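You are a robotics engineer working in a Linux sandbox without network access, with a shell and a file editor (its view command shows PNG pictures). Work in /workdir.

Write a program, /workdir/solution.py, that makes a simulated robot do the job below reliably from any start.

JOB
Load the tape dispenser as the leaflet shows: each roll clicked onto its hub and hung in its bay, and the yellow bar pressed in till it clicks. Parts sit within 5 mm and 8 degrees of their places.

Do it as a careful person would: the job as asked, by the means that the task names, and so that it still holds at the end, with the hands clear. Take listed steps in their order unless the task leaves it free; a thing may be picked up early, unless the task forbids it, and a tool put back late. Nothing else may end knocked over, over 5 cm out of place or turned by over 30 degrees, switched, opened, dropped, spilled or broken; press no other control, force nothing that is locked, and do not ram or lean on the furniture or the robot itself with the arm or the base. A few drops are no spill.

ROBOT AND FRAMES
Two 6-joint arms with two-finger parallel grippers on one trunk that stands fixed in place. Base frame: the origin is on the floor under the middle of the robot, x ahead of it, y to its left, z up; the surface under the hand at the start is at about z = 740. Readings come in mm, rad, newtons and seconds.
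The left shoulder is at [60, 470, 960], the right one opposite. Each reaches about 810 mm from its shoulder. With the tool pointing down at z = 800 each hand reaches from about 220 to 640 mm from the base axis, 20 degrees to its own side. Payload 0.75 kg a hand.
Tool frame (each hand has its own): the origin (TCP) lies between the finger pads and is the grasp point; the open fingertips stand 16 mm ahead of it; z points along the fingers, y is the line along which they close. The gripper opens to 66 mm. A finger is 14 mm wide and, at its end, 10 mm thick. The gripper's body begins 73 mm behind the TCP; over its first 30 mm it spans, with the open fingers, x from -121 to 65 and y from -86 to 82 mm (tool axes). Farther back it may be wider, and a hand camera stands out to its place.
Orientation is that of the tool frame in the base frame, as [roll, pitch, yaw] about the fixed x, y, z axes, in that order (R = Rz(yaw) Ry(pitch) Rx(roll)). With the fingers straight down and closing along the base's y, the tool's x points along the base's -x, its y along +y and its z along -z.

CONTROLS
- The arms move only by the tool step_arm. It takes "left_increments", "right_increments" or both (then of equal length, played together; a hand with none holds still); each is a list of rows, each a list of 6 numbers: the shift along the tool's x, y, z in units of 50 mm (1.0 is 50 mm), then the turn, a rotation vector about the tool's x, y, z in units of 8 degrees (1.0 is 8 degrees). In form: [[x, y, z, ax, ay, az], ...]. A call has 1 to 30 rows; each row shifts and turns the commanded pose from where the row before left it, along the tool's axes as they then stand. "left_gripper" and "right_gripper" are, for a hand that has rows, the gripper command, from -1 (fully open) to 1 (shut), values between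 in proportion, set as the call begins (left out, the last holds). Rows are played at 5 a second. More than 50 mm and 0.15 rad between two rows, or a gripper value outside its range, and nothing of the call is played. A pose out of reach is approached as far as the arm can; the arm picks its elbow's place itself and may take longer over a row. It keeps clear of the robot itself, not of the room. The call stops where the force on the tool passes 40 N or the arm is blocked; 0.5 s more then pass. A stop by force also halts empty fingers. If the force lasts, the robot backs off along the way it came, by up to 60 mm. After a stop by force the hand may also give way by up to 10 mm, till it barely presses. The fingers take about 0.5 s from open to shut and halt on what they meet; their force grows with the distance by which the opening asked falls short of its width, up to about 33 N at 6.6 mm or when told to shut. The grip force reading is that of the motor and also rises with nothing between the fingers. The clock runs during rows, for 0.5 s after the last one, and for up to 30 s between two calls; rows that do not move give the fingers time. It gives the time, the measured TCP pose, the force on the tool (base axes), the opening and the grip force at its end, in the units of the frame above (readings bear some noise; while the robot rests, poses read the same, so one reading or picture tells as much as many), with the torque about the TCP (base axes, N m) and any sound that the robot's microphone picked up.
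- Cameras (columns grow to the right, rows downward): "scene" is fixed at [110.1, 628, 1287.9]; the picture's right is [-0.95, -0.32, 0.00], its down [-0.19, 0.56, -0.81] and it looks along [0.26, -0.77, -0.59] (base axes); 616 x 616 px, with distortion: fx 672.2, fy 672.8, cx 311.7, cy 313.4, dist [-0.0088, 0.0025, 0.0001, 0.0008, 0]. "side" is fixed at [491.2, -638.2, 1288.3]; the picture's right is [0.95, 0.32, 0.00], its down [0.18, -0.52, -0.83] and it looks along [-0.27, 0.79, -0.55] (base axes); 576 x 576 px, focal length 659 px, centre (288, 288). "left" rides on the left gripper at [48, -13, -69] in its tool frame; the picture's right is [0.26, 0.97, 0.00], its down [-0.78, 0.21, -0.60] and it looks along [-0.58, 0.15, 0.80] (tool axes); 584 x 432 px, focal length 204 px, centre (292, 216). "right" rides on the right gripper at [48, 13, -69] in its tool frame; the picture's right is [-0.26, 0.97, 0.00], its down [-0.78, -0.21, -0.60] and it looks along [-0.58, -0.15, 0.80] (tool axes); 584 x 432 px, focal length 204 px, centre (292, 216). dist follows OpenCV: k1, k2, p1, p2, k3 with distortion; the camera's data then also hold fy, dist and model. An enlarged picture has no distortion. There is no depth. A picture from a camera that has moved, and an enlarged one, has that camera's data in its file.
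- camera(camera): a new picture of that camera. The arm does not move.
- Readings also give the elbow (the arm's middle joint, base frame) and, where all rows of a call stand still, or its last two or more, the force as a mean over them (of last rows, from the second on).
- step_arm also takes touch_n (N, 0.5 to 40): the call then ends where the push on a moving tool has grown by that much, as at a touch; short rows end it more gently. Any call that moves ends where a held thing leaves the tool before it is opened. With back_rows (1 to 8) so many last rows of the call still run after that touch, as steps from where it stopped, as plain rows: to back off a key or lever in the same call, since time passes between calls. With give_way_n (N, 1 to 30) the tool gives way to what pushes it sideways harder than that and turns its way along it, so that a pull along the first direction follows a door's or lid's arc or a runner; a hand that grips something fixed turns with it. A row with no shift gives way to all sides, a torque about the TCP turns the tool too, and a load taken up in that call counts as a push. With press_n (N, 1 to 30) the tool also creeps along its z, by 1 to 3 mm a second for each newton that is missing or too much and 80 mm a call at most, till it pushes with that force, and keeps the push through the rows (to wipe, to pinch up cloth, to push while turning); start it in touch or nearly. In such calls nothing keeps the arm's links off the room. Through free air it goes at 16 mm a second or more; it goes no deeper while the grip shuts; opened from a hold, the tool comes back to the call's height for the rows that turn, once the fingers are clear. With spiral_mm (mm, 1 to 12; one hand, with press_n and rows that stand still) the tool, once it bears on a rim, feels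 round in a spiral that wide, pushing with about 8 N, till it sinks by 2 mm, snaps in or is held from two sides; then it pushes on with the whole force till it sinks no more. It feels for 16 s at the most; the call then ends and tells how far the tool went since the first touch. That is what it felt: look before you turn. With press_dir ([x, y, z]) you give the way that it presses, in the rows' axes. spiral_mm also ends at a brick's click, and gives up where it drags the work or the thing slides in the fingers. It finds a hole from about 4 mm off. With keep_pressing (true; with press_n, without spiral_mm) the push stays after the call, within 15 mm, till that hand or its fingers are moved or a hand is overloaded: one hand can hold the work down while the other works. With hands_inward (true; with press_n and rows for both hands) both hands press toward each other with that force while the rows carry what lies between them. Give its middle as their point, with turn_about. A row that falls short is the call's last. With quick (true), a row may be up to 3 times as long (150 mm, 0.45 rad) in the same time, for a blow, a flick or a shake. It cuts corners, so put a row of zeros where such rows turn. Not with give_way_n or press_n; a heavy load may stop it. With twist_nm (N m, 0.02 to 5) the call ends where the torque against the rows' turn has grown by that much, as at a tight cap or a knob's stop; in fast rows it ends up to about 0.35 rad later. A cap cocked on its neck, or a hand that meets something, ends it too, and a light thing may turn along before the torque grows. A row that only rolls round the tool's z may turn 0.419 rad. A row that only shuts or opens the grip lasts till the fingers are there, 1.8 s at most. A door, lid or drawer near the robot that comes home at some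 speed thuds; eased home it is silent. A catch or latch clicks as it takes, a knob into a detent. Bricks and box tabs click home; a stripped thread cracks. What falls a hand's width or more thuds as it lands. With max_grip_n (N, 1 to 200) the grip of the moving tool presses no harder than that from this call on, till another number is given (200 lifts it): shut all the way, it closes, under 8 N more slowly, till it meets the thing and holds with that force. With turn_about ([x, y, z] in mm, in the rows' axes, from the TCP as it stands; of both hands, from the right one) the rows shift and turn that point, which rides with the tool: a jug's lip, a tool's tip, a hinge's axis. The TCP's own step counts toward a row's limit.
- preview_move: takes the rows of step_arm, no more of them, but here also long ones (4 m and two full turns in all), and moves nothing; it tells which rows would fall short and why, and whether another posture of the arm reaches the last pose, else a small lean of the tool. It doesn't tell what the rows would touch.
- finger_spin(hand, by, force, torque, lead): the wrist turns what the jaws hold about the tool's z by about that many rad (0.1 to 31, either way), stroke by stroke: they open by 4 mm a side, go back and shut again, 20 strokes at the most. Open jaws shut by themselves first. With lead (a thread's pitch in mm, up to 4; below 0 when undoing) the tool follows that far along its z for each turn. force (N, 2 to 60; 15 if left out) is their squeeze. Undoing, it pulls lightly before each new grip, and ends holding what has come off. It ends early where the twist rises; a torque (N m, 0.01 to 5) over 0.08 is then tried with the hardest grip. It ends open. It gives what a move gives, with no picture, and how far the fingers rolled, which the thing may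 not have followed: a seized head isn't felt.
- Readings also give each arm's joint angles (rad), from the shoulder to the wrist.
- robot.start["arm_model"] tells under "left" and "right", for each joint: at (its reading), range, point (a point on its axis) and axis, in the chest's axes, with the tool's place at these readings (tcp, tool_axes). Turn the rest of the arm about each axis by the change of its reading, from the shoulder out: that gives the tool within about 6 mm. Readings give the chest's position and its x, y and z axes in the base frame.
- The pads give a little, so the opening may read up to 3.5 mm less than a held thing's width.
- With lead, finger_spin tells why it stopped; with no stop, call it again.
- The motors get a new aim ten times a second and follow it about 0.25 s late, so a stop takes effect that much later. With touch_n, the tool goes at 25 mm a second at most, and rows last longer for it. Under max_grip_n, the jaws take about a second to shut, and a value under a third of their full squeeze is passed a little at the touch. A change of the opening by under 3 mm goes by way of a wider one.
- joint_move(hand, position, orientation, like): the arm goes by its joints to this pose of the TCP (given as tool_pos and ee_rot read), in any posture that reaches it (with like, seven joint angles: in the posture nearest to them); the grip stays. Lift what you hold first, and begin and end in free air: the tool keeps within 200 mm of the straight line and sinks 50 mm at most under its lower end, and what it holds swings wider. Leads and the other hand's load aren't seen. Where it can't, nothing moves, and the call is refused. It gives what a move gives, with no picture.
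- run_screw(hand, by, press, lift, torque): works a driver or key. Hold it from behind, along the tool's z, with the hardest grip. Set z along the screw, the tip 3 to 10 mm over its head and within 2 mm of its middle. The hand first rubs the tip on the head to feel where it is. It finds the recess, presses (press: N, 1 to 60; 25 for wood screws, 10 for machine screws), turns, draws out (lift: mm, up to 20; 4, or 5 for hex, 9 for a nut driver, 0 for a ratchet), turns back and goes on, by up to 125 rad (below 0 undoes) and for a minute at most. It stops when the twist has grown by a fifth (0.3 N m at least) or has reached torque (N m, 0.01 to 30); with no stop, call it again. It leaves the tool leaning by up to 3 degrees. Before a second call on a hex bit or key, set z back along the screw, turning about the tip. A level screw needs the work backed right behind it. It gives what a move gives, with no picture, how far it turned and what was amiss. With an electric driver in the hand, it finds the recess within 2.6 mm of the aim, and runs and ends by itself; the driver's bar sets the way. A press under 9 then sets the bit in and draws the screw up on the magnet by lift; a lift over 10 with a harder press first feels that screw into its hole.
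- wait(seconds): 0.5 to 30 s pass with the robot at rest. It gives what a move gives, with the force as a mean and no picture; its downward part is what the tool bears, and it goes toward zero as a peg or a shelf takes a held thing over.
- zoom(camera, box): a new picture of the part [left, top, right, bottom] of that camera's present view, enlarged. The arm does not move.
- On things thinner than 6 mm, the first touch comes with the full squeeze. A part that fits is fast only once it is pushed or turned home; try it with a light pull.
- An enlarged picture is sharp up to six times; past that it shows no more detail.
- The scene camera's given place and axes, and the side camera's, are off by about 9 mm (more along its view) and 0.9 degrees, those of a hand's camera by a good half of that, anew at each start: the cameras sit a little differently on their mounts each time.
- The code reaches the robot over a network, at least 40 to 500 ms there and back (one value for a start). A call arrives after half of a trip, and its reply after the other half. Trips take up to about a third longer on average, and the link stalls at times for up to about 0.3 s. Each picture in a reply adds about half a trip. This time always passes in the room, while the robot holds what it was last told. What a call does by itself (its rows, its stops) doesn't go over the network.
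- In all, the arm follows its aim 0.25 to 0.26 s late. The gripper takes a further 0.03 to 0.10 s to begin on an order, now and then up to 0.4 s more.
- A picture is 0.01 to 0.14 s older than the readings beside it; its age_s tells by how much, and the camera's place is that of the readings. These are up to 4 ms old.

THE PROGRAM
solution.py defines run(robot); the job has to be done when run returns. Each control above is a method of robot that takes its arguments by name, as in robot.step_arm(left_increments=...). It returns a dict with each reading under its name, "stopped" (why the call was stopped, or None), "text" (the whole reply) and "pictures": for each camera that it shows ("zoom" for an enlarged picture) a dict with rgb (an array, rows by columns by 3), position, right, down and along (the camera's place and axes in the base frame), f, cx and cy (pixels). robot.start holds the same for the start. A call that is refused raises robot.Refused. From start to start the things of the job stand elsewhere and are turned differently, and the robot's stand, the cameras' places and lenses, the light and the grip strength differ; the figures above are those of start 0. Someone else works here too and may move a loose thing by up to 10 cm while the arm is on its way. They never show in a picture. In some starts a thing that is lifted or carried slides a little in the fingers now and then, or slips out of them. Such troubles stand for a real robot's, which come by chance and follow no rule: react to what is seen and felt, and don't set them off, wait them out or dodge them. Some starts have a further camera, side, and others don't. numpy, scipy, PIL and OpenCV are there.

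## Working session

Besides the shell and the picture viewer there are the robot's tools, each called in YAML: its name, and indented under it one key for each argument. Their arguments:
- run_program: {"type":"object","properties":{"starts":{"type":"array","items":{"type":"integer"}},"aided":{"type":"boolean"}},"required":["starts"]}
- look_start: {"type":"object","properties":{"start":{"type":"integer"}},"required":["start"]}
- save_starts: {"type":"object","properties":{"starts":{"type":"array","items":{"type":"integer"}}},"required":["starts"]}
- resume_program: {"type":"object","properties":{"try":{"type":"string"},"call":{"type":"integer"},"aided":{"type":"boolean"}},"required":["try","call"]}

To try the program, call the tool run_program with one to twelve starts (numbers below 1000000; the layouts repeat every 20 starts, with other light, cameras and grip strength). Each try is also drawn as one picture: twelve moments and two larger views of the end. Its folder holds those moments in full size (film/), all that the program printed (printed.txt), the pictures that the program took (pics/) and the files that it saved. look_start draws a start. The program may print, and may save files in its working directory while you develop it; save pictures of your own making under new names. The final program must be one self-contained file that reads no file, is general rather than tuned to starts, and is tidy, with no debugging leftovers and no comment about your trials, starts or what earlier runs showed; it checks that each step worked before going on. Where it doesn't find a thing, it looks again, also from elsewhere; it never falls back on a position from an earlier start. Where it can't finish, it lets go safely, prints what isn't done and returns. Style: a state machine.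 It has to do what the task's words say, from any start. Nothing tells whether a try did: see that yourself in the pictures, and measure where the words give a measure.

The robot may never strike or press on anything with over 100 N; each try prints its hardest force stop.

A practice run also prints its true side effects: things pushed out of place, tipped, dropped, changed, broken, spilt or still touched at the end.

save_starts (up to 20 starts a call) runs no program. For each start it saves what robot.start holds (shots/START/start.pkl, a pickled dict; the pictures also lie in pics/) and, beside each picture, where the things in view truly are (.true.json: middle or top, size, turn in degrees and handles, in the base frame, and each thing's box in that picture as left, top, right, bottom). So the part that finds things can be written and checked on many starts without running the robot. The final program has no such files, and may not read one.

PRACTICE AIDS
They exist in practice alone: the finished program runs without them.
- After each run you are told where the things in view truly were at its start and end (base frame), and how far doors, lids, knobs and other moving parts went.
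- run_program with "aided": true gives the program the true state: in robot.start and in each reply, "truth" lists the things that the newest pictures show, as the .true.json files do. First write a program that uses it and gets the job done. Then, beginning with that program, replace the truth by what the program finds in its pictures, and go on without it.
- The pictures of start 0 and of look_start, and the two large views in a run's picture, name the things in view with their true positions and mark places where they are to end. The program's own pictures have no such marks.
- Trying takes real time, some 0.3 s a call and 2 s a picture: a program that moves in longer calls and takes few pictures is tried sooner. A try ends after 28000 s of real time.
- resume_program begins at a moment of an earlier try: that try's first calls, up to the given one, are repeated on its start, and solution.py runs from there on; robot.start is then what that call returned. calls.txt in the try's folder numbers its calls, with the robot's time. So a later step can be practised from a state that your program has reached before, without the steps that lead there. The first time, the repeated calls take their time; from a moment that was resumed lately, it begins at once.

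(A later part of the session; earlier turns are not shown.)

```bash
cd /workdir; cat src/50_eyes.py src/60_motion.py
```

```text
# ---------------------------------------------------------------- looking

RESTING = (1.0, 1.0, 0.2, 0.002, 0.002, 0.02)
SHIFTED = (40.0, 40.0, 0.2, 0.002, 0.002, 0.4)
GRASPED = (2.5, 2.5, 2.5, 0.05, 0.05, 0.05)
ASKEW = (7.0, 7.0, 7.0, 0.15, 0.15, 0.15)
ROUGH = (7.0, 7.0, 6.0, 0.03, 0.03, 0.07)
ENOUGH_SHOWING = 0.2


class Eyes:
    """Takes pictures with the hand cameras and keeps the world up to date."""

    def __init__(self, robot, world, room, fingers):
        self.robot, self.world, self.room, self.fingers = robot, world, room, fingers
        self.arms, self.things = room.arms, room.things

    def view(self, arm, picture):
        """A whole picture, which also gives the camera's colour balance."""
        arm.whole = View(picture, colour_gains(picture))
        return arm.whole

    def snap(self, arm):
        for each in self.arms:
            self.world.drift(each)
        return self.view(arm, self.robot.camera(camera=arm.side)['pictures'][arm.side])

    def close_up(self, arm, targets):
        """An enlarged picture of shapes, each given with its pose in the camera's frame and its leeway in mm."""
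        size, pixels = arm.whole.size, []
        for shape, pose, leeway in targets:
            corners = np.clip(arm.whole.project(carry(pose, shape.corners)), 0, size)
            margin = 8 + leeway * arm.whole.f / norm(pose[:3, 3])
            pixels += [corners.min(0) - margin, corners.max(0) + margin]
        low, high = np.clip(np.min(pixels, 0), 0, size), np.clip(np.max(pixels, 0), 0, size)
        half = size / 2 * np.clip(((high - low) / size).max(), 0.25, 1.0)
        middle = np.clip((low + high) / 2, half, size - half)
        reply = self.robot.zoom(camera=arm.side, box=[int(v) for v in (*(middle - half), *(middle + half))])
        return View(reply['pictures']['zoom'], arm.whole.gains)

    def blockers(self, arm, ignored, tool=None):
        """What may block the arm's camera, with the tool where it is or at another pose."""
        world = self.world
        here = inv(world.camera(arm))
        there = here if tool is None else inv(tool @ world.mount(arm))
        hands = [(hand_shape(each.opening), (here if each is arm else there) @ world.tool(each)) for each in self.arms]
        return hands + [(thing.shape, (here if thing.holder is arm else there) @ world.pose(thing))
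                        for thing in self.things if thing not in ignored and thing.pose is not None]

    def showing(self, arm, thing, tool=None):
        """The share of a thing's outline that is in sight."""
        camera = self.world.camera(arm) if tool is None else tool @ self.world.mount(arm)
        return Outline(arm.whole, thing.shape, inv(camera) @ self.world.pose(thing), self.blockers(arm, [thing], tool), 200).share

    def calibrate(self, arm, view):
        """The fingers in the picture show how the camera sits on the hand. True if they did."""
        self.fingers.shape = fingers_shape(arm.opening)
        self.world.put(self.fingers, self.world.tool(arm), (0.2, 0.1, 0.2, 0.001, 0.001, 0.001), arm)
        expected, covariance = self.world.expect(arm, self.fingers)
        fit = best_fit(view, self.fingers.shape, expected, covariance, [])
        return fit.good and self.world.update(arm, self.fingers, fit, 40)

    def absorb(self, arm, thing, fit):
        """Take in a fit; if it disagrees with what was known, then the thing has shifted."""
        for spread in (np.zeros(6), GRASPED if thing.holder else 3 * np.array(RESTING), ASKEW):
            self.world.loosen(thing, spread)
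            if self.world.update(arm, thing, fit, 35):
                return True
        return False

    def track(self, arm, view, thing):
        """Fit a thing near where it should be. True if it was seen there."""
        expected, covariance = self.world.expect(arm, thing)
        shape, blockers = thing.shape.held() if thing.holder else thing.shape, self.blockers(arm, [thing])

        def attempt(slack):
            return best_fit(view, shape, expected, covariance + np.diag(thing.variances(slack)), blockers)
        fit = attempt(GRASPED if thing.holder else 2 * np.array(RESTING))
        if not fit.sure:
            second = attempt(ASKEW)
            fit = second if second.quality > fit.quality + 0.04 else fit
        return fit.good and fit.share > ENOUGH_SHOWING / 2 and self.absorb(arm, thing, fit)

    def look(self, arm, things):
        """Take an enlarged picture of things. Returns those that should be in sight but are not where they were."""
        for each in self.arms:
            self.world.drift(each)
        things = [thing for thing in things if self.showing(arm, thing) > ENOUGH_SHOWING]
        if not things:
            return []
        expectations = [self.world.expect(arm, thing) for thing in things]
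        view = self.close_up(arm, [(thing.shape, pose, 3 * math.sqrt(covariance[:3, :3].trace()))
                                   for thing, (pose, covariance) in zip(things, expectations)])
        return [thing for thing in things if not self.track(arm, view, thing)]

    def search(self, arm, view, thing, blockers, fallen, hints):
        """Likely poses of a thing in a whole picture, the best first. One that has fallen may lie anyhow and on anything."""
        camera, shape, favour = self.world.camera(arm), thing.shape, functools.partial(self.room.favour, thing)
        upright = [turn(2, yaw) @ thing.rests[0] for yaw in thing.yaws]
        poses = [pose @ turn(2, spin) for pose in colour_peaks(view, camera, shape, upright, favour, 1) for spin in thing.spins]
        for pose in colour_peaks(view, camera, shape, thing.tumbles, favour, 30) if fallen else []:
            ray = camera[:3, 3] - carry(pose, shape.middle)
            poses += [shifted(pose, ray / ray[2], height) for height in (0, 35, 70)]
        covariance = np.diag(thing.variances(ASKEW if fallen else ROUGH))
        tries, keep = (1500, 2) if len(poses) < 5 else (600, 1)
        guesses = sorted((guess for pose in poses + hints
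                          for guess in likely_poses(view, shape, inv(camera) @ pose, covariance, blockers, tries, keep)),
                         key=lambda guess: -guess[0])
        fits = [Fit(view, shape, pose, pose, covariance, blockers, Fit.NEAR) for _, pose in guesses[:30 if fallen else 5]]
        fits = sorted((fit for fit in fits if fit.good and fit.share > (0.35 if fallen else 0.6)), key=lambda fit: -fit.quality)
        return [fit.pose for fit in fits]

    def identify(self, arm, thing, poses, blockers, fallen):
        """The best fit in close-ups of a thing at these poses in the camera's frame; None if there is no sure one."""
        camera, shape, fits = self.world.camera(arm), thing.shape, []
        covariance = np.diag(thing.variances(ASKEW if fallen else np.array(ROUGH) / 2))
        for pose in poses:
            view = self.close_up(arm, [(shape, pose, 10)])
            fit = best_fit(view, shape, pose, covariance, blockers)
            rivals = [best_fit(view, shape, fit.pose @ twin, covariance, blockers) for twin in thing.twins] if fallen else []
            fits += [each for each in [fit] + rivals if each.sure and (not fallen or shape.lowest(camera @ each.pose) > TABLE - 14)]
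            if fits and not fallen:
                break
        return max(fits, key=lambda each: each.quality, default=None)

    def adopt(self, arm, thing, fit, riders=()):
        """Start afresh on a thing from a fit, taking it to rest on the table where it looks so."""
        pose = self.world.camera(arm) @ fit.pose
        rest = max(thing.rests, key=lambda each: (pose @ inv(each))[2, 2])
        footing, spread = pose @ inv(rest), 3 * np.array(ASKEW)
        if not thing.tumbles or footing[2, 2] > 0.975 and abs(footing[2, 3] - TABLE) < (14 if arm.placed else 40):
            footing[2, 3] = TABLE
            pose, spread = aligned(footing, 2, UP) @ rest, SHIFTED
        carried = [pose @ inv(self.world.pose(thing)) @ self.world.pose(rider) for rider in riders]
        self.world.put(thing, pose, spread)
        for rider, rider_pose in zip(riders, carried):
            self.world.put(rider, rider_pose, GRASPED)
        return self.absorb(arm, thing, fit)

    def detect(self, arm, view, thing, riders, fallen, hints):
        """Search a whole picture for a thing and make sure in a close-up. True if it was found."""
        blockers = self.blockers(arm, [thing, *riders])
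        fit = self.identify(arm, thing, self.search(arm, view, thing, blockers, fallen, hints)[:3], blockers, fallen)
        return fit is not None and self.adopt(arm, thing, fit, riders)

    def examine(self, arm, thing):
        """Make sure from close by which way up a fallen thing lies. True if that could be seen."""
        self.snap(arm)
        fit = self.identify(arm, thing, [self.world.expect(arm, thing)[0]], self.blockers(arm, [thing]), True)
        return fit is not None and self.adopt(arm, thing, fit)


# ---------------------------------------------------------------- keeping clear

TIP = move(PAD_X, 0, FINGERTIP)
BODY_BALLS = np.array([(x, y, -79, 5) for x in (-12, 12) for y in (-71, -58, -44, -28, -10, 10, 28, 44, 58, 71)]
                      + [(side * (26 - abs(y) / 7), y, -93, 6) for side in (1, -1) for y in range(-70, 71, 20)]
                      + [(x, y, z, 16) for x, z in ((-76, -122), (-98, -106)) for y in (-10, 10)]
                      + [(-45, 0, -120, 16), (53, 6, -77, 15), (53, -6, -77, 15), (-6, 0, -118, 33), (0, 0, -165, 40)], float)


def finger_balls(opening):
    return np.array([(x, side * (opening / 2 + y), z, r) for side in (1, -1) for x, y, z, r in (
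        (1, 1, 13, 3), (5.5, 1, 13, 3), (-1, 2, 4, 5), (6, 2, 4, 5), (-3, 5, -8, 7), (7, 5, -8, 7), (-7, 9, -22, 11),
        (7, 9, -22, 11), (-15, 11, -42, 15), (14, 11, -42, 15), (-12, 12, -62, 15), (10, 12, -62, 15))])


def ball_gap(some, others):
    near = others[norm(others[:, :3] - some[:, :3].mean(0)) < 450]
    return (cdist(some[:, :3], near[:, :3]) - some[:, 3:] - near[:, 3]).min(initial=99)


class Room:
    """Distances between an arm, with what it holds, and everything else."""

    def __init__(self, world, arms, things):
        self.world, self.arms, self.things = world, arms, things
        self.front, self.back, self.left, self.right = 250.0, 650.0, 400.0, -400.0
        self.stands = []
        self.stand_shape = Shape([lathe([(25, 0), (25, 40)])], tubes=[(-99, 25, 0, STAND_TOP + FLANGE_LOW)])

    def mark_out(self, hubs):
        """The hubs' stands mark the work place: table edge in front, leaflet behind, other things to both sides."""
        places = np.array([self.world.pose(hub)[:3, 3] for hub in hubs])
        self.stands = [move(x, y, TABLE) for x, y, _ in places]
        self.front, self.back = places[:, 0].max() - 205, places[:, 0].max() + 59
        self.left, self.right = places[:, 1].max() + 105, places[:, 1].min() - 170

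    def favour(self, thing, x, y):
        """How likely a thing is to lie at these places."""
        free = (y < self.left) & (y > self.right + 75)
        for other in self.things:
            if other is not thing and other.round and other.pose is not None and other.holder is None:
                middle = carry(self.world.pose(other), other.shape.middle)
                free &= np.hypot(x - middle[0], y - middle[1]) > other.shape.radius + 6
        return (x < self.back + 15) * np.where(free, 1.0, 0.3)

    @staticmethod
    def links(arm, tool, q):
        """Balls (x, y, z, radius) along the upper arm and the forearm."""
        elbow = arm.shoulder + (turn(2, q[0]) @ turn(1, q[1]))[:3, :3] @ arm.UPPER
        wrist = tool[:3, 3] - arm.HAND * tool[:3, 2]
        steps = np.arange(1, 7)[:, None] / 6
        return np.c_[np.vstack([arm.shoulder + (elbow - arm.shoulder) * steps, elbow + (wrist - elbow) * steps]), np.full(12, 45)]

    def arm_balls(self, arm, tool, q, opening):
        hand = np.vstack([finger_balls(opening), BODY_BALLS])
        return np.vstack([np.c_[carry(tool, hand[:, :3]), hand[:, 3]], self.links(arm, tool, q)])

    def surroundings(self, points):
        x, y, z = (points - (0, 0, TABLE)).T
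        leaflet = np.maximum((self.back - x) * 0.88 + z * 0.47, z - 280)
        tall = np.max([self.left + 200 - y, z - 200, 250 - x], 0)
        return np.min([z, leaflet, tall, np.maximum(self.left - y, z - 90), np.maximum(y - self.right, z - 50),
                       np.maximum(x - 200, z - 105)], 0)

    def leeway(self, thing, points):
        """How far points of a thing that lies on the table are from all else."""
        gaps = [other.shape.distance(carry(inv(self.world.pose(other)), points)).min() for other in self.things
                if other is not thing and other.pose is not None]
        gaps += [self.stand_shape.distance(carry(inv(stand), points)).min() for stand in self.stands]
        return min(*gaps, self.back - points[:, 0].max())

    def checker(self, arm, opening, other_arm, cargo=None, touching=()):
        """A function of a tool pose and its joint angles that gives the least gap to anything, in mm.

        The other arm is given as balls. The fingers and the cargo (points in the tool frame) may touch
        the things named in touching.
        """
        world = self.world
        solids = [(thing.shape, inv(world.pose(thing)), thing in touching) for thing in self.things
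                  if thing.pose is not None and thing.holder is not arm and not (thing.holder and thing in touching)]
        solids += [(self.stand_shape, inv(stand), bool(touching)) for stand in self.stands]
        cargo = np.zeros((0, 3)) if cargo is None else cargo
        hand = np.vstack([BODY_BALLS, finger_balls(opening), np.c_[cargo, np.zeros(len(cargo))]])
        body = 12 + len(BODY_BALLS)
        leniency = 1 + 2.0 * (np.arange(12 + len(hand)) >= body) * bool(touching)

        def gap(tool, q, rival=other_arm):
            balls = np.vstack([self.links(arm, tool, q), np.c_[carry(tool, hand[:, :3]), hand[:, 3]]])
            least = min(40, ((self.surroundings(balls[:, :3]) - balls[:, 3]) * leniency).min())
            for shape, into, touched in solids:
                some = balls[:body] if touched else balls
                points = carry(into, some[:, :3])
                near = norm(points - shape.middle) - some[:, 3] < shape.radius + least
                if near.any():
                    least = min(least, (shape.distance(points[near]) - some[near, 3]).min())
            return min(least, ball_gap(balls[:len(balls) - len(cargo) * bool(touching)], rival))
        return gap

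    def route(self, arm, goal):
        """Joint angles to pass on the way to a goal, ending with it; None if no clear way is found."""
        world, start, other = self.world, arm.q, self.arms[1 - self.arms.index(arm)]
        cargo = None if arm.load is None else carry(world.in_hand(arm.load), arm.load.shape.hull)
        checker = self.checker(arm, arm.opening, self.arm_balls(other, world.tool(other), other.q, other.opening), cargo)

        def gap(q):
            return checker(world.tool(arm, q), q)
        ends = [(q, gap(q)) for q in (start, goal)]

        def clear(a, b):
            for t in np.linspace(0, 1, int(np.abs(b - a).max() / 0.05) + 3)[1:-1]:
                q = a + (b - a) * t
                if gap(q) < min(25, *(least - 3 + 60 * np.abs(q - end).max() for end, least in ends)):
                    return False
            return True

        def raised(q, height):
            return world.joints(arm, move(-0.4 * height, 0.4 * height * arm.outward, height) @ world.tool(arm, q), q)
        ways = [[]] + [way for h in (50, 100, 170) for way in
                       ([raised(start, h)], [raised(goal, h)], [raised(start, h), raised(goal, h)])]
        ways += [[(start + goal) / 2 + RANDOM.normal(size=6) * 0.35 - (0, 0.3, 0, 0, 0, 0)] for _ in range(40)]
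        for way in ways:
            if all(q is not None and ((q > arm.LIMITS[:, 0] + 0.05) & (q < arm.LIMITS[:, 1] - 0.05)).all() and gap(q) > 25
                   for q in way) and all(map(clear, [start] + way, way + [goal])):
                return way + [goal]
        return None


# ---------------------------------------------------------------- moving

class Setback(Exception):
    """A step did not work; the job looks at how things stand and goes on from there."""


class Motion:
    """Drives the arms by their joints, making up for the droop and the friction of each."""

    def __init__(self, robot, world, room, arms):
        self.robot, self.world, self.room, self.arms = robot, world, room, arms
        self.clicks = 0

    def call(self, arm, aim, control, **arguments):
        """Run a control that leaves the arm's motors aiming at these joint angles."""
        reply = control(**arguments)
        for each in self.arms:
            each.read(reply)
        arm.aim = arm.q if reply['stopped'] else aim
        self.clicks += any(sound in str(reply.get('heard')) for sound in ('click', 'snap'))
        if reply['stopped']:
            raise Setback('the %s arm was stopped: %s' % (arm.side, reply['stopped']))
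        for each in self.arms:
            if each.has_lost_load():
                raise Setback('the %s slipped from the %s hand' % (each.load.name, each.side))

    def play(self, arm, aims, still=1, **options):
        poses = [arm.pose(q) for q in (arm.aim, *aims)]
        rows = [(to_twist(inv(a) @ b) / np.repeat([50, math.radians(8)], 3)).tolist() for a, b in zip(poses, poses[1:])]
        self.call(arm, aims[-1], self.robot.step_arm, **{arm.side + '_increments': rows + [[0.0] * 6] * still}, **options)

    def pause(self, arm):
        self.call(arm, arm.aim, self.robot.wait, seconds=0.5)

    def rest(self, arm, **options):
        """Aim the motors so that the arm stays where it is and pushes on nothing."""
        self.play(arm, [(arm.aim + arm.q + arm.droop) / 2, arm.q + arm.droop], 2, **options)

    def grip(self, arm, opening):
        arm.asked = opening
        self.rest(arm, **{arm.side + '_gripper': max(-1.0, 1 - opening / 33)})

    @staticmethod
    def learn(arm, direction):
        """After a free move each joint lags its aim by its droop and its play."""
        miss = (arm.aim - arm.q - arm.droop - direction * arm.play) * np.abs(direction)
        arm.droop = np.clip(arm.droop + miss * (0.25, 0.35, 0.35, 0.25, 0.25, 0.25), *arm.DROOPS)
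        arm.play = np.clip(arm.play + direction * miss * (0.2, 0.35, 0.15, 0.05, 0.03, 0.03), 0.5 * arm.PLAY, 2 * arm.PLAY)

    def swing(self, arm, aim):
        """Turn all joints evenly; where the robot's own planner finds no way, play that move as rows."""
        try:
            self.call(arm, aim, self.robot.joint_move, hand=arm.side, position=arm.pose(aim)[:3, 3].tolist(),
                      orientation=to_angles(arm.pose(aim)), like=np.insert(aim * arm.signs, 2, 0).tolist())
        except self.robot.Refused:
            count = int(np.abs(aim - arm.aim) @ (1.8, 1.8, 1.5, 1, 1, 1) / 0.14) + 1
            aims = np.linspace(arm.aim, aim, count + 1)[1:]
            for first in range(0, count, 25):
                self.play(arm, list(aims[first:first + 25]))

    def travel(self, arm, goal):
        """Go through free air to these joint angles."""
        way = self.room.route(arm, goal)
        if way is None:
            raise Setback('no clear way for the %s arm' % arm.side)
        for q in way:
            direction = np.sign(q - arm.q)
            self.swing(arm, np.clip(q + arm.droop + direction * arm.play, *arm.LIMITS.T))
            if np.abs(arm.q - q).max() > 0.15:
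                raise Setback('the %s arm did not get there' % arm.side)
        self.pause(arm)
        self.learn(arm, direction)

    def step(self, arm, goal, pace=6.0, free=True):
        """Move the tool to a pose nearby, at a pace in mm a row. Returns by how far it missed."""
        q = self.world.joints(arm, goal, arm.q)
        if q is None or np.abs(q - arm.q).max() > 0.8:
            raise Setback('out of reach of the %s arm' % arm.side)
        change, gap = q - arm.q, arm.gap(self.world.tool(arm), goal)
        direction = np.sign(change) * (np.abs(change) > 0.2 * arm.PLAY)
        lead = arm.q + arm.droop + direction * arm.play
        count = min(int(max(norm(gap[:3]), 150 * norm(gap[3:])) / pace) + 1, 28)
        self.play(arm, [lead + change * (k + 1) / count for k in range(count)])
        if free and not arm.is_propped():
            self.learn(arm, direction)
        return norm(arm.gap(self.world.tool(arm), goal) * (1, 1, 1, 40, 40, 40))

    def glide(self, arm, goal, stride=20.0, pace=6.0):
        """Move the tool along a straight line, correcting after each stride."""
        start = self.world.tool(arm)
        way = to_twist(inv(start) @ goal)
        count, miss = int(max(norm(way[:3]), 150 * norm(way[3:])) / stride) + 1, 0.0
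        for k in range(count):
            miss, before = self.step(arm, start @ from_twist(way * (k + 1) / count), pace), miss
            if min(miss, before) > 12 or miss > 5 and arm.is_propped():
                raise Setback('something is in the way of the %s hand' % arm.side)
        return miss

    def settle(self, arm, goal, precision):
        """Glide to a pose and go on correcting until the tool rests close to it, or bears on something just short of it."""
        miss = self.glide(arm, goal, 14.0)
        for attempt in range(10):
            if miss < (5.0 if arm.is_propped() else precision * (1 + 0.1 * attempt)):
                return
            if arm.is_propped():
                break
            miss = self.step(arm, goal)
        raise Setback('the %s hand does not get to its place' % arm.side)

    def lower(self, arm, goal, depth):
        """Lower the load to a goal through a mouth at that height above it; where it catches, lift it and try again."""
        for _ in range(4):
            self.glide(arm, shifted(goal, UP, depth + 8))
            self.step(arm, shifted(goal, UP, depth + 3), 3.0)
            for height in np.linspace(depth + 3, 0, int(depth / 5) + 3)[1:]:
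                miss = self.step(arm, shifted(goal, UP, height), 3.0, free=False)
                if miss > 5:
                    break
            if miss < 4.5:
                return
        raise Setback('the %s has caught on an edge' % arm.load.name)

    def press(self, arm, force, depth):
        """Push straight down, harder and harder, until something clicks. True if it did."""
        clicks, start = self.clicks, self.world.tool(arm)[:3, 3]
        for level in np.arange(6, force + 0.1, 3):
            levers = arm.slopes(arm.pose, arm.q)[:3] / 1000
            missing = np.clip((level * UP - arm.force) * (0.4, 0.4, 0.9), -6, 6)
            self.play(arm, [arm.aim - missing @ levers / arm.STIFFNESS], 2)
            if self.clicks > clicks or norm(self.world.tool(arm)[:3, 3] - start) > depth:
                break
        self.rest(arm)
        return self.clicks > clicks
```

```bash
cd /workdir; cat src/70_plans.py
```

```text
# ---------------------------------------------------------------- choosing grips and poses

STAND_OFF, OVER_BAY = 70.0, 100.0
SPARE, WIDE_OPEN = 18.0, 66.0
FLIPS, AROUND = (0.0, math.pi), (-4.0, 4.0)
BAR_SEATS = [move(0, POST_Y, POST_TOP - PEG_LENGTH) @ turn(2, flip) for flip in FLIPS]


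def pinch(lean, flip, inset=0.0):
    """A tool from above, closing along y and leaning about y; the origin lies on the pads, inset from the tips."""
    return turn(1, lean) @ turn(2, flip) @ DOWN @ inv(TIP) @ move(z=inset)


def optimise(merit, choices, bounds, rounds=20):
    """The highest merit(choice, *values) that differential evolution finds, as (merit, choice, values)."""
    low, high = np.array(bounds, float).T
    size = 4 + 6 * np.count_nonzero(high - low)

    def trial(choice, values):
        return merit(choice, *values), choice, values

    def worth(result):
        return result[0]
    crowds = [sorted((trial(choice, RANDOM.uniform(low, high)) for _ in range(6 * size)), key=worth)[-size:] for choice in choices]
    for generation in range(1, rounds + 1):
        for crowd in crowds:
            for k, (_, choice, values) in enumerate(crowd):
                a, b, leader = (crowd[i][2] for i in (*RANDOM.choice(size, 2, replace=False), -1 - RANDOM.integers(size // 4)))
                child = values + RANDOM.uniform(0.4, 0.9) * (leader - values + a - b)
                crowd[k] = max(crowd[k], trial(choice, np.clip(child, low, high)), key=worth)
            crowd.sort(key=worth)
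        crowds.sort(key=lambda crowd: crowd[-1][0])
        if generation % 7 == 0:
            crowds = crowds[len(crowds) // 2:]
    return crowds[-1][-1]


def axis_turns(most):
    """Rotations that tip a round thing's axis every way, by up to so many degrees."""
    return [turn(2, around) @ turn(1, tip) for tip in degrees(*range(0, most + 1, 18))
            for around in np.linspace(0, 2 * math.pi, 1 + int(17 * math.sin(tip)), endpoint=False)]


class Way:
    """One way to hold a part. In its frame the pads meet at the origin, close along y and come from +z.

    The number where, from -4 to 4, slides that frame along a straight part or turns it about a round one.
    """

    def __init__(self, width, frame, slide=0.0, aside=0.0):
        self.width, self.frame, self.slide, self.aside = width, frame, slide, aside

    def at(self, where):
        return (move(where * self.slide) if self.slide else turn(2, where)) @ self.frame

    def grip(self, flip, lean, where, shallow=0.0, tilt=0.0, skew=0.0):
        """The tool in the part's frame. With tilt or skew, the part turns to the closing fingers."""
        return (self.at(where) @ move(z=2.5 * abs(math.sin(lean))) @ turn(2, skew) @ turn(0, tilt)
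                @ pinch(lean, flip, 5 - shallow) @ move(self.aside))

    def cost(self, lean, where, shallow=0.0, tilt=0.0, skew=0.0):
        return 0.25 * abs(lean) + (where * self.slide / 150) ** 2 + 0.03 * shallow + 0.3 * abs(tilt) + 0.4 * abs(skew)


def rim_way(width, middle):
    return Way(width, move(41, 0, middle) @ turn(1, math.pi / 2) @ turn(2, math.pi / 2))


class Part(Thing):
    """A thing that is carried to its base. Only the first of its ways lets it be put there.

    goal(hold, there) is the tool's pose in the base's frame as it does so, given the tool's pose in the
    part's frame and a number from -4 to 4 for what is left free.
    """

    bounds, stand_off, there_cost = [(-0.8, 0.8), AROUND, (0, 0), (0, 0), (0, 0)], STAND_OFF, 0.0


class Bar(Part):
    bounds, placing = [(-0.7, 0.7), AROUND, (0, 3), (-0.45, 0.45), (-0.35, 0.35)], 'set_bar'

    def __init__(self, dispenser):
        shape, faces = bar_shape(), [turn(0, angle) for angle in degrees(0, 90, 180, 270)]
        tumbles = [turn(2, yaw) @ turn(1, pitch) @ face for yaw in degrees(*range(0, 180, 12))
                   for pitch in degrees(0, -20, 20, -40, 40, -65, 65) for face in faces]
        super().__init__('bar', shape, [shape.laid(face) for face in faces], degrees(*range(0, 180, 6)), (0.0,), tumbles,
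                         [about((0, 0, 18), face) for face in faces[1:]])
        self.base = dispenser
        self.ways = [Way(width, move(z=18) @ face @ move(z=1), slide)
                     for face, width, slide in zip(faces, (BAR_WIDTH, BAR_HEIGHT - PEG_LENGTH) * 2, (12, 6) * 2)]

    def goal(self, hold, there):
        return BAR_SEATS[int(there > 0)] @ hold


class Roll(Part):
    placing = 'set_roll'

    def __init__(self, name, radius, width, colour, hub):
        super().__init__(name, roll_shape(radius, width, colour), [move()], tumbles=axis_turns(90))
        self.base, self.width = hub, width
        self.ways = [Way(radius - BORE, move((BORE + radius) / 2, 0, width - 5) @ turn(2, math.pi / 2), aside=PAD_X),
                     rim_way(width, width / 2)]

    def goal(self, hold, there):
        """The roll goes down over its hub until the inner finger is nearly on the drum."""
        lowest = carry(hold, [(-2, 0, FINGERTIP), (8.5, 0, FINGERTIP)])[:, 2].min()
        return move(z=FLANGE_HIGH + self.width + 3 - lowest) @ turn(2, there) @ hold

    def thumbs(self, lean, flip):
        """The wide open fingers with their tips on the roll's upper face."""
        return move(26 - 4 * math.tanh(9 * lean), 0, self.width + 5 * abs(math.sin(lean))) @ pinch(lean, flip)


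class Reel(Part):
    """A roll clicked onto its hub. It hangs at the dispenser's x; side is +1 where its flange faces -x."""

    stand_off, there_cost, placing = OVER_BAY, 0.06, 'hang_reel'

    def __init__(self, name, radius, width, colours, dispenser, x, side):
        shape = hub_shape(width, colours, radius)
        over = about(shape.middle, turn(0, math.pi))
        super().__init__(name, shape, [move(z=STAND_TOP)], tumbles=axis_turns(180), twins=[over])
        self.base, self.radius, self.x, self.side = dispenser, radius, x, side
        axle = move(z=FLANGE_HIGH + width + 7)
        self.ways = [rim_way(width + 1, shape.middle[2] - 0.5), Way(2 * AXLE, axle), Way(2 * AXLE, over @ axle)]

    def seat(self, lean=0.0):
        """The hung reel in the dispenser's frame, its x axis leaning from the vertical about the axle."""
        return (move(self.x, SEAT_Y, SEAT_Z) @ turn(0, lean) @ turn(1, self.side * math.pi / 2)
                @ turn(2, math.pi * (self.side > 0)) @ move(*-self.shape.middle))

    def goal(self, hold, there):
        return move(0.5 * self.side) @ self.seat(0.24 * there) @ turn(2, -math.atan2(-hold[1, 2], -hold[0, 2])) @ hold


class Bay:
    """What goes into one bay: at first a hub and a roll, later the reel that they make."""

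    def __init__(self, label, hub_label, radius, width, colours, dispenser, x, side):
        self.hub = Thing(hub_label + ' hub', hub_shape(width, colours[1:]), [move(z=STAND_TOP)])
        self.roll = Roll(label + ' roll', radius, width, colours[0], self.hub)
        self.reel = Reel(label + ' reel', radius, width, colours, dispenser, x, side)
        self.parts, self.clicks, self.presses = [self.hub, self.roll], 0, 0


class Planner:
    """Rates poses by how easily an arm reaches them and how much room they leave."""

    def __init__(self, world, room, arms, parked):
        self.world, self.room, self.arms, self.parked = world, room, arms, parked
        self.failures = []

    def other(self, arm):
        return self.arms[1 - self.arms.index(arm)]

    def is_parked(self, arm):
        return np.abs(arm.q - self.parked[arm]).max() < 0.15

    def checker(self, arm, opening, cargo=None, touching=()):
        """Gaps for one arm while the other is parked."""
        other = self.other(arm)
        rival = self.room.arm_balls(other, other.pose(self.parked[other]), self.parked[other], 66)
        return self.room.checker(arm, opening, rival, cargo, touching)

    def rate(self, arm, gap, pose, back=UP, depth=STAND_OFF):
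        """Merit (above 0 if it can be done, 1 at best) and joint angles of a pose that is entered from its back."""
        overreach = arm.overreach(pose)
        if overreach > -1:
            return -0.5 - overreach / 100, None
        q = max(arm.solve(pose), key=lambda angles: arm.ease(angles) - 0.2 * abs(angles[3]))
        read = pose @ inv(self.world.tool(arm, q)) @ arm.pose(q)
        ease = 1.0
        for at in (shifted(read, back, depth), read):
            if arm.overreach(at) > -1:
                return -0.5 - arm.overreach(at) / 100, None
            near = min(arm.solve(at), key=lambda angles: np.abs(angles - q).sum())
            ease = min(ease, arm.ease(near), 3 - 3 * np.abs(near - q).max())
        merit = min(ease, gap(pose, near) / 18) if ease > -0.3 else ease
        if merit > 0 and back[2] < 0.95:
            merit = min(merit, gap(shifted(pose, back, depth), near) / 18)
        if merit <= 0:
            return merit / 3, near
        repeats = sum(norm(arm.gap(failed, pose) * (1, 1, 1, 60, 60, 60)) < 25 for failed in self.failures)
        return math.sqrt(merit) * (1 - 0.04 * abs(q[3]) - 0.02 * abs(q[5])) * 0.6 ** max(repeats - 1, 0), near

    def placing(self, arm, part):
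        """A function of a hold and of where it goes that rates the placing of a part."""
        gap, base = self.checker(arm, part.ways[0].width + 13, touching=[part, part.base]), self.world.pose(part.base)

        def merit(hold, there):
            return self.rate(arm, gap, base @ part.goal(hold, there), UP, part.stand_off)[0] - part.there_cost * abs(there)
        return merit

    def best_place(self, arm, part):
        """How well and where an arm can place the part as it holds it now."""
        worth, _, (there,) = optimise(self.placing(arm, part), [inv(self.world.in_hand(part))], [AROUND], 6)
        return worth, there

    def best_holds(self, arm, part):
        """How well an arm could place a part, and with what lean, for each flip of the hand."""
        way, placing = part.ways[0], self.placing(arm, part)

        def merit(flip, lean, there):
            return placing(way.grip(flip, lean, 0), there) - way.cost(lean, 0)
        leans = (0, 0) if isinstance(part, Reel) else part.bounds[0]
        return [(worth, flip, how[0]) for worth, flip, how in (optimise(merit, [flip], [leans, AROUND], 6) for flip in FLIPS)]

    def best_grip(self, part):
        """Arm, way, flip and the rest of a grip: one that also places the part if there is any, else one to hand it over."""
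        lying = self.world.pose(part)
        ways = [way for way in part.ways if max((lying @ way.at(where))[2, 2] for where in range(-3, 4)) > 0.5]
        gaps = {(arm, way): self.checker(arm, way.width + SPARE, touching=[part]) for arm in self.arms for way in ways}
        placing = {arm: self.placing(arm, part) for arm in self.arms}

        def picking(arm, way, flip, lean, where, shallow, tilt, skew):
            frame = lying @ way.at(where)
            worth = self.rate(arm, gaps[arm, way], lying @ way.grip(flip, lean, where, shallow, tilt, skew), frame[:3, 2])[0]
            if worth > 0 and skew:
                turned = carry(frame @ turn(2, skew) @ inv(way.at(where)), part.shape.hull)
                worth = min(worth, max(self.room.leeway(part, turned) / 6 + 0.3, 0.5 - 10 * abs(skew)))
            return worth - 0.5 * (1 - frame[2, 2])

        def direct(choice, there, *how):
            (arm, way, flip), worth = choice, picking(*choice, *how)
            return (min(worth, placing[arm](way.grip(flip, *how[:3]), there)) if worth > 0 else worth) - way.cost(*how)

        def indirect(choice, *how):
            (arm, way, _), worth = choice, picking(*choice, *how) - choice[1].cost(*how)
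            return max(min(worth, able[self.other(arm)]), 0.4 * min(worth, able[arm])) + 0.1 * worth
        rounds, best = 35 if part.ways[0].slide else 20, (-math.inf,)
        if part.ways[0] in ways:
            worth, choice, how = optimise(direct, list(itertools.product(self.arms, ways[:1], FLIPS)), [AROUND, *part.bounds], rounds)
            best = (worth, choice, how[1:]) if worth + choice[1].cost(*how[1:]) > 0 else best
        if best[0] < 0.25:
            able = {arm: max(self.best_holds(arm, part))[0] for arm in self.arms}
            other = optimise(indirect, list(itertools.product(self.arms, ways, FLIPS)), part.bounds, rounds)
            best = other if other[0] > best[0] + 0.25 else best
        return (*best[1], best[2])

    def entry(self, arm, gap, pose, back=UP, depth=STAND_OFF):
        """The joint angles from which a pose is entered."""
        merit, q = self.rate(arm, gap, pose, back, depth)
        q = self.world.joints(arm, shifted(pose, back, depth), q) if merit > 0 else None
        if q is None:
            raise Setback('the %s arm cannot reach that far' % arm.side)
        return q

    def viewpoint(self, arm, target, distance):
        """Joint angles for a steep view of a point, in the part of the picture that the fingers leave free."""
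        heading, gap = math.atan2(*(target - arm.shoulder)[1::-1]), self.checker(arm, arm.opening)
        eye = move(0.16 * distance - arm.mount[0, 3], 0, -arm.mount[2, 3] - distance)

        def pose(lean):
            return move(*target) @ turn(2, heading) @ turn(1, -lean) @ turn(2, -heading) @ DOWN @ eye
        best = max(np.linspace(0, 1, 21), key=lambda lean: self.rate(arm, gap, pose(lean), UP, 0)[0] - 0.4 * lean)
        return self.entry(arm, gap, pose(best), UP, 0)
```

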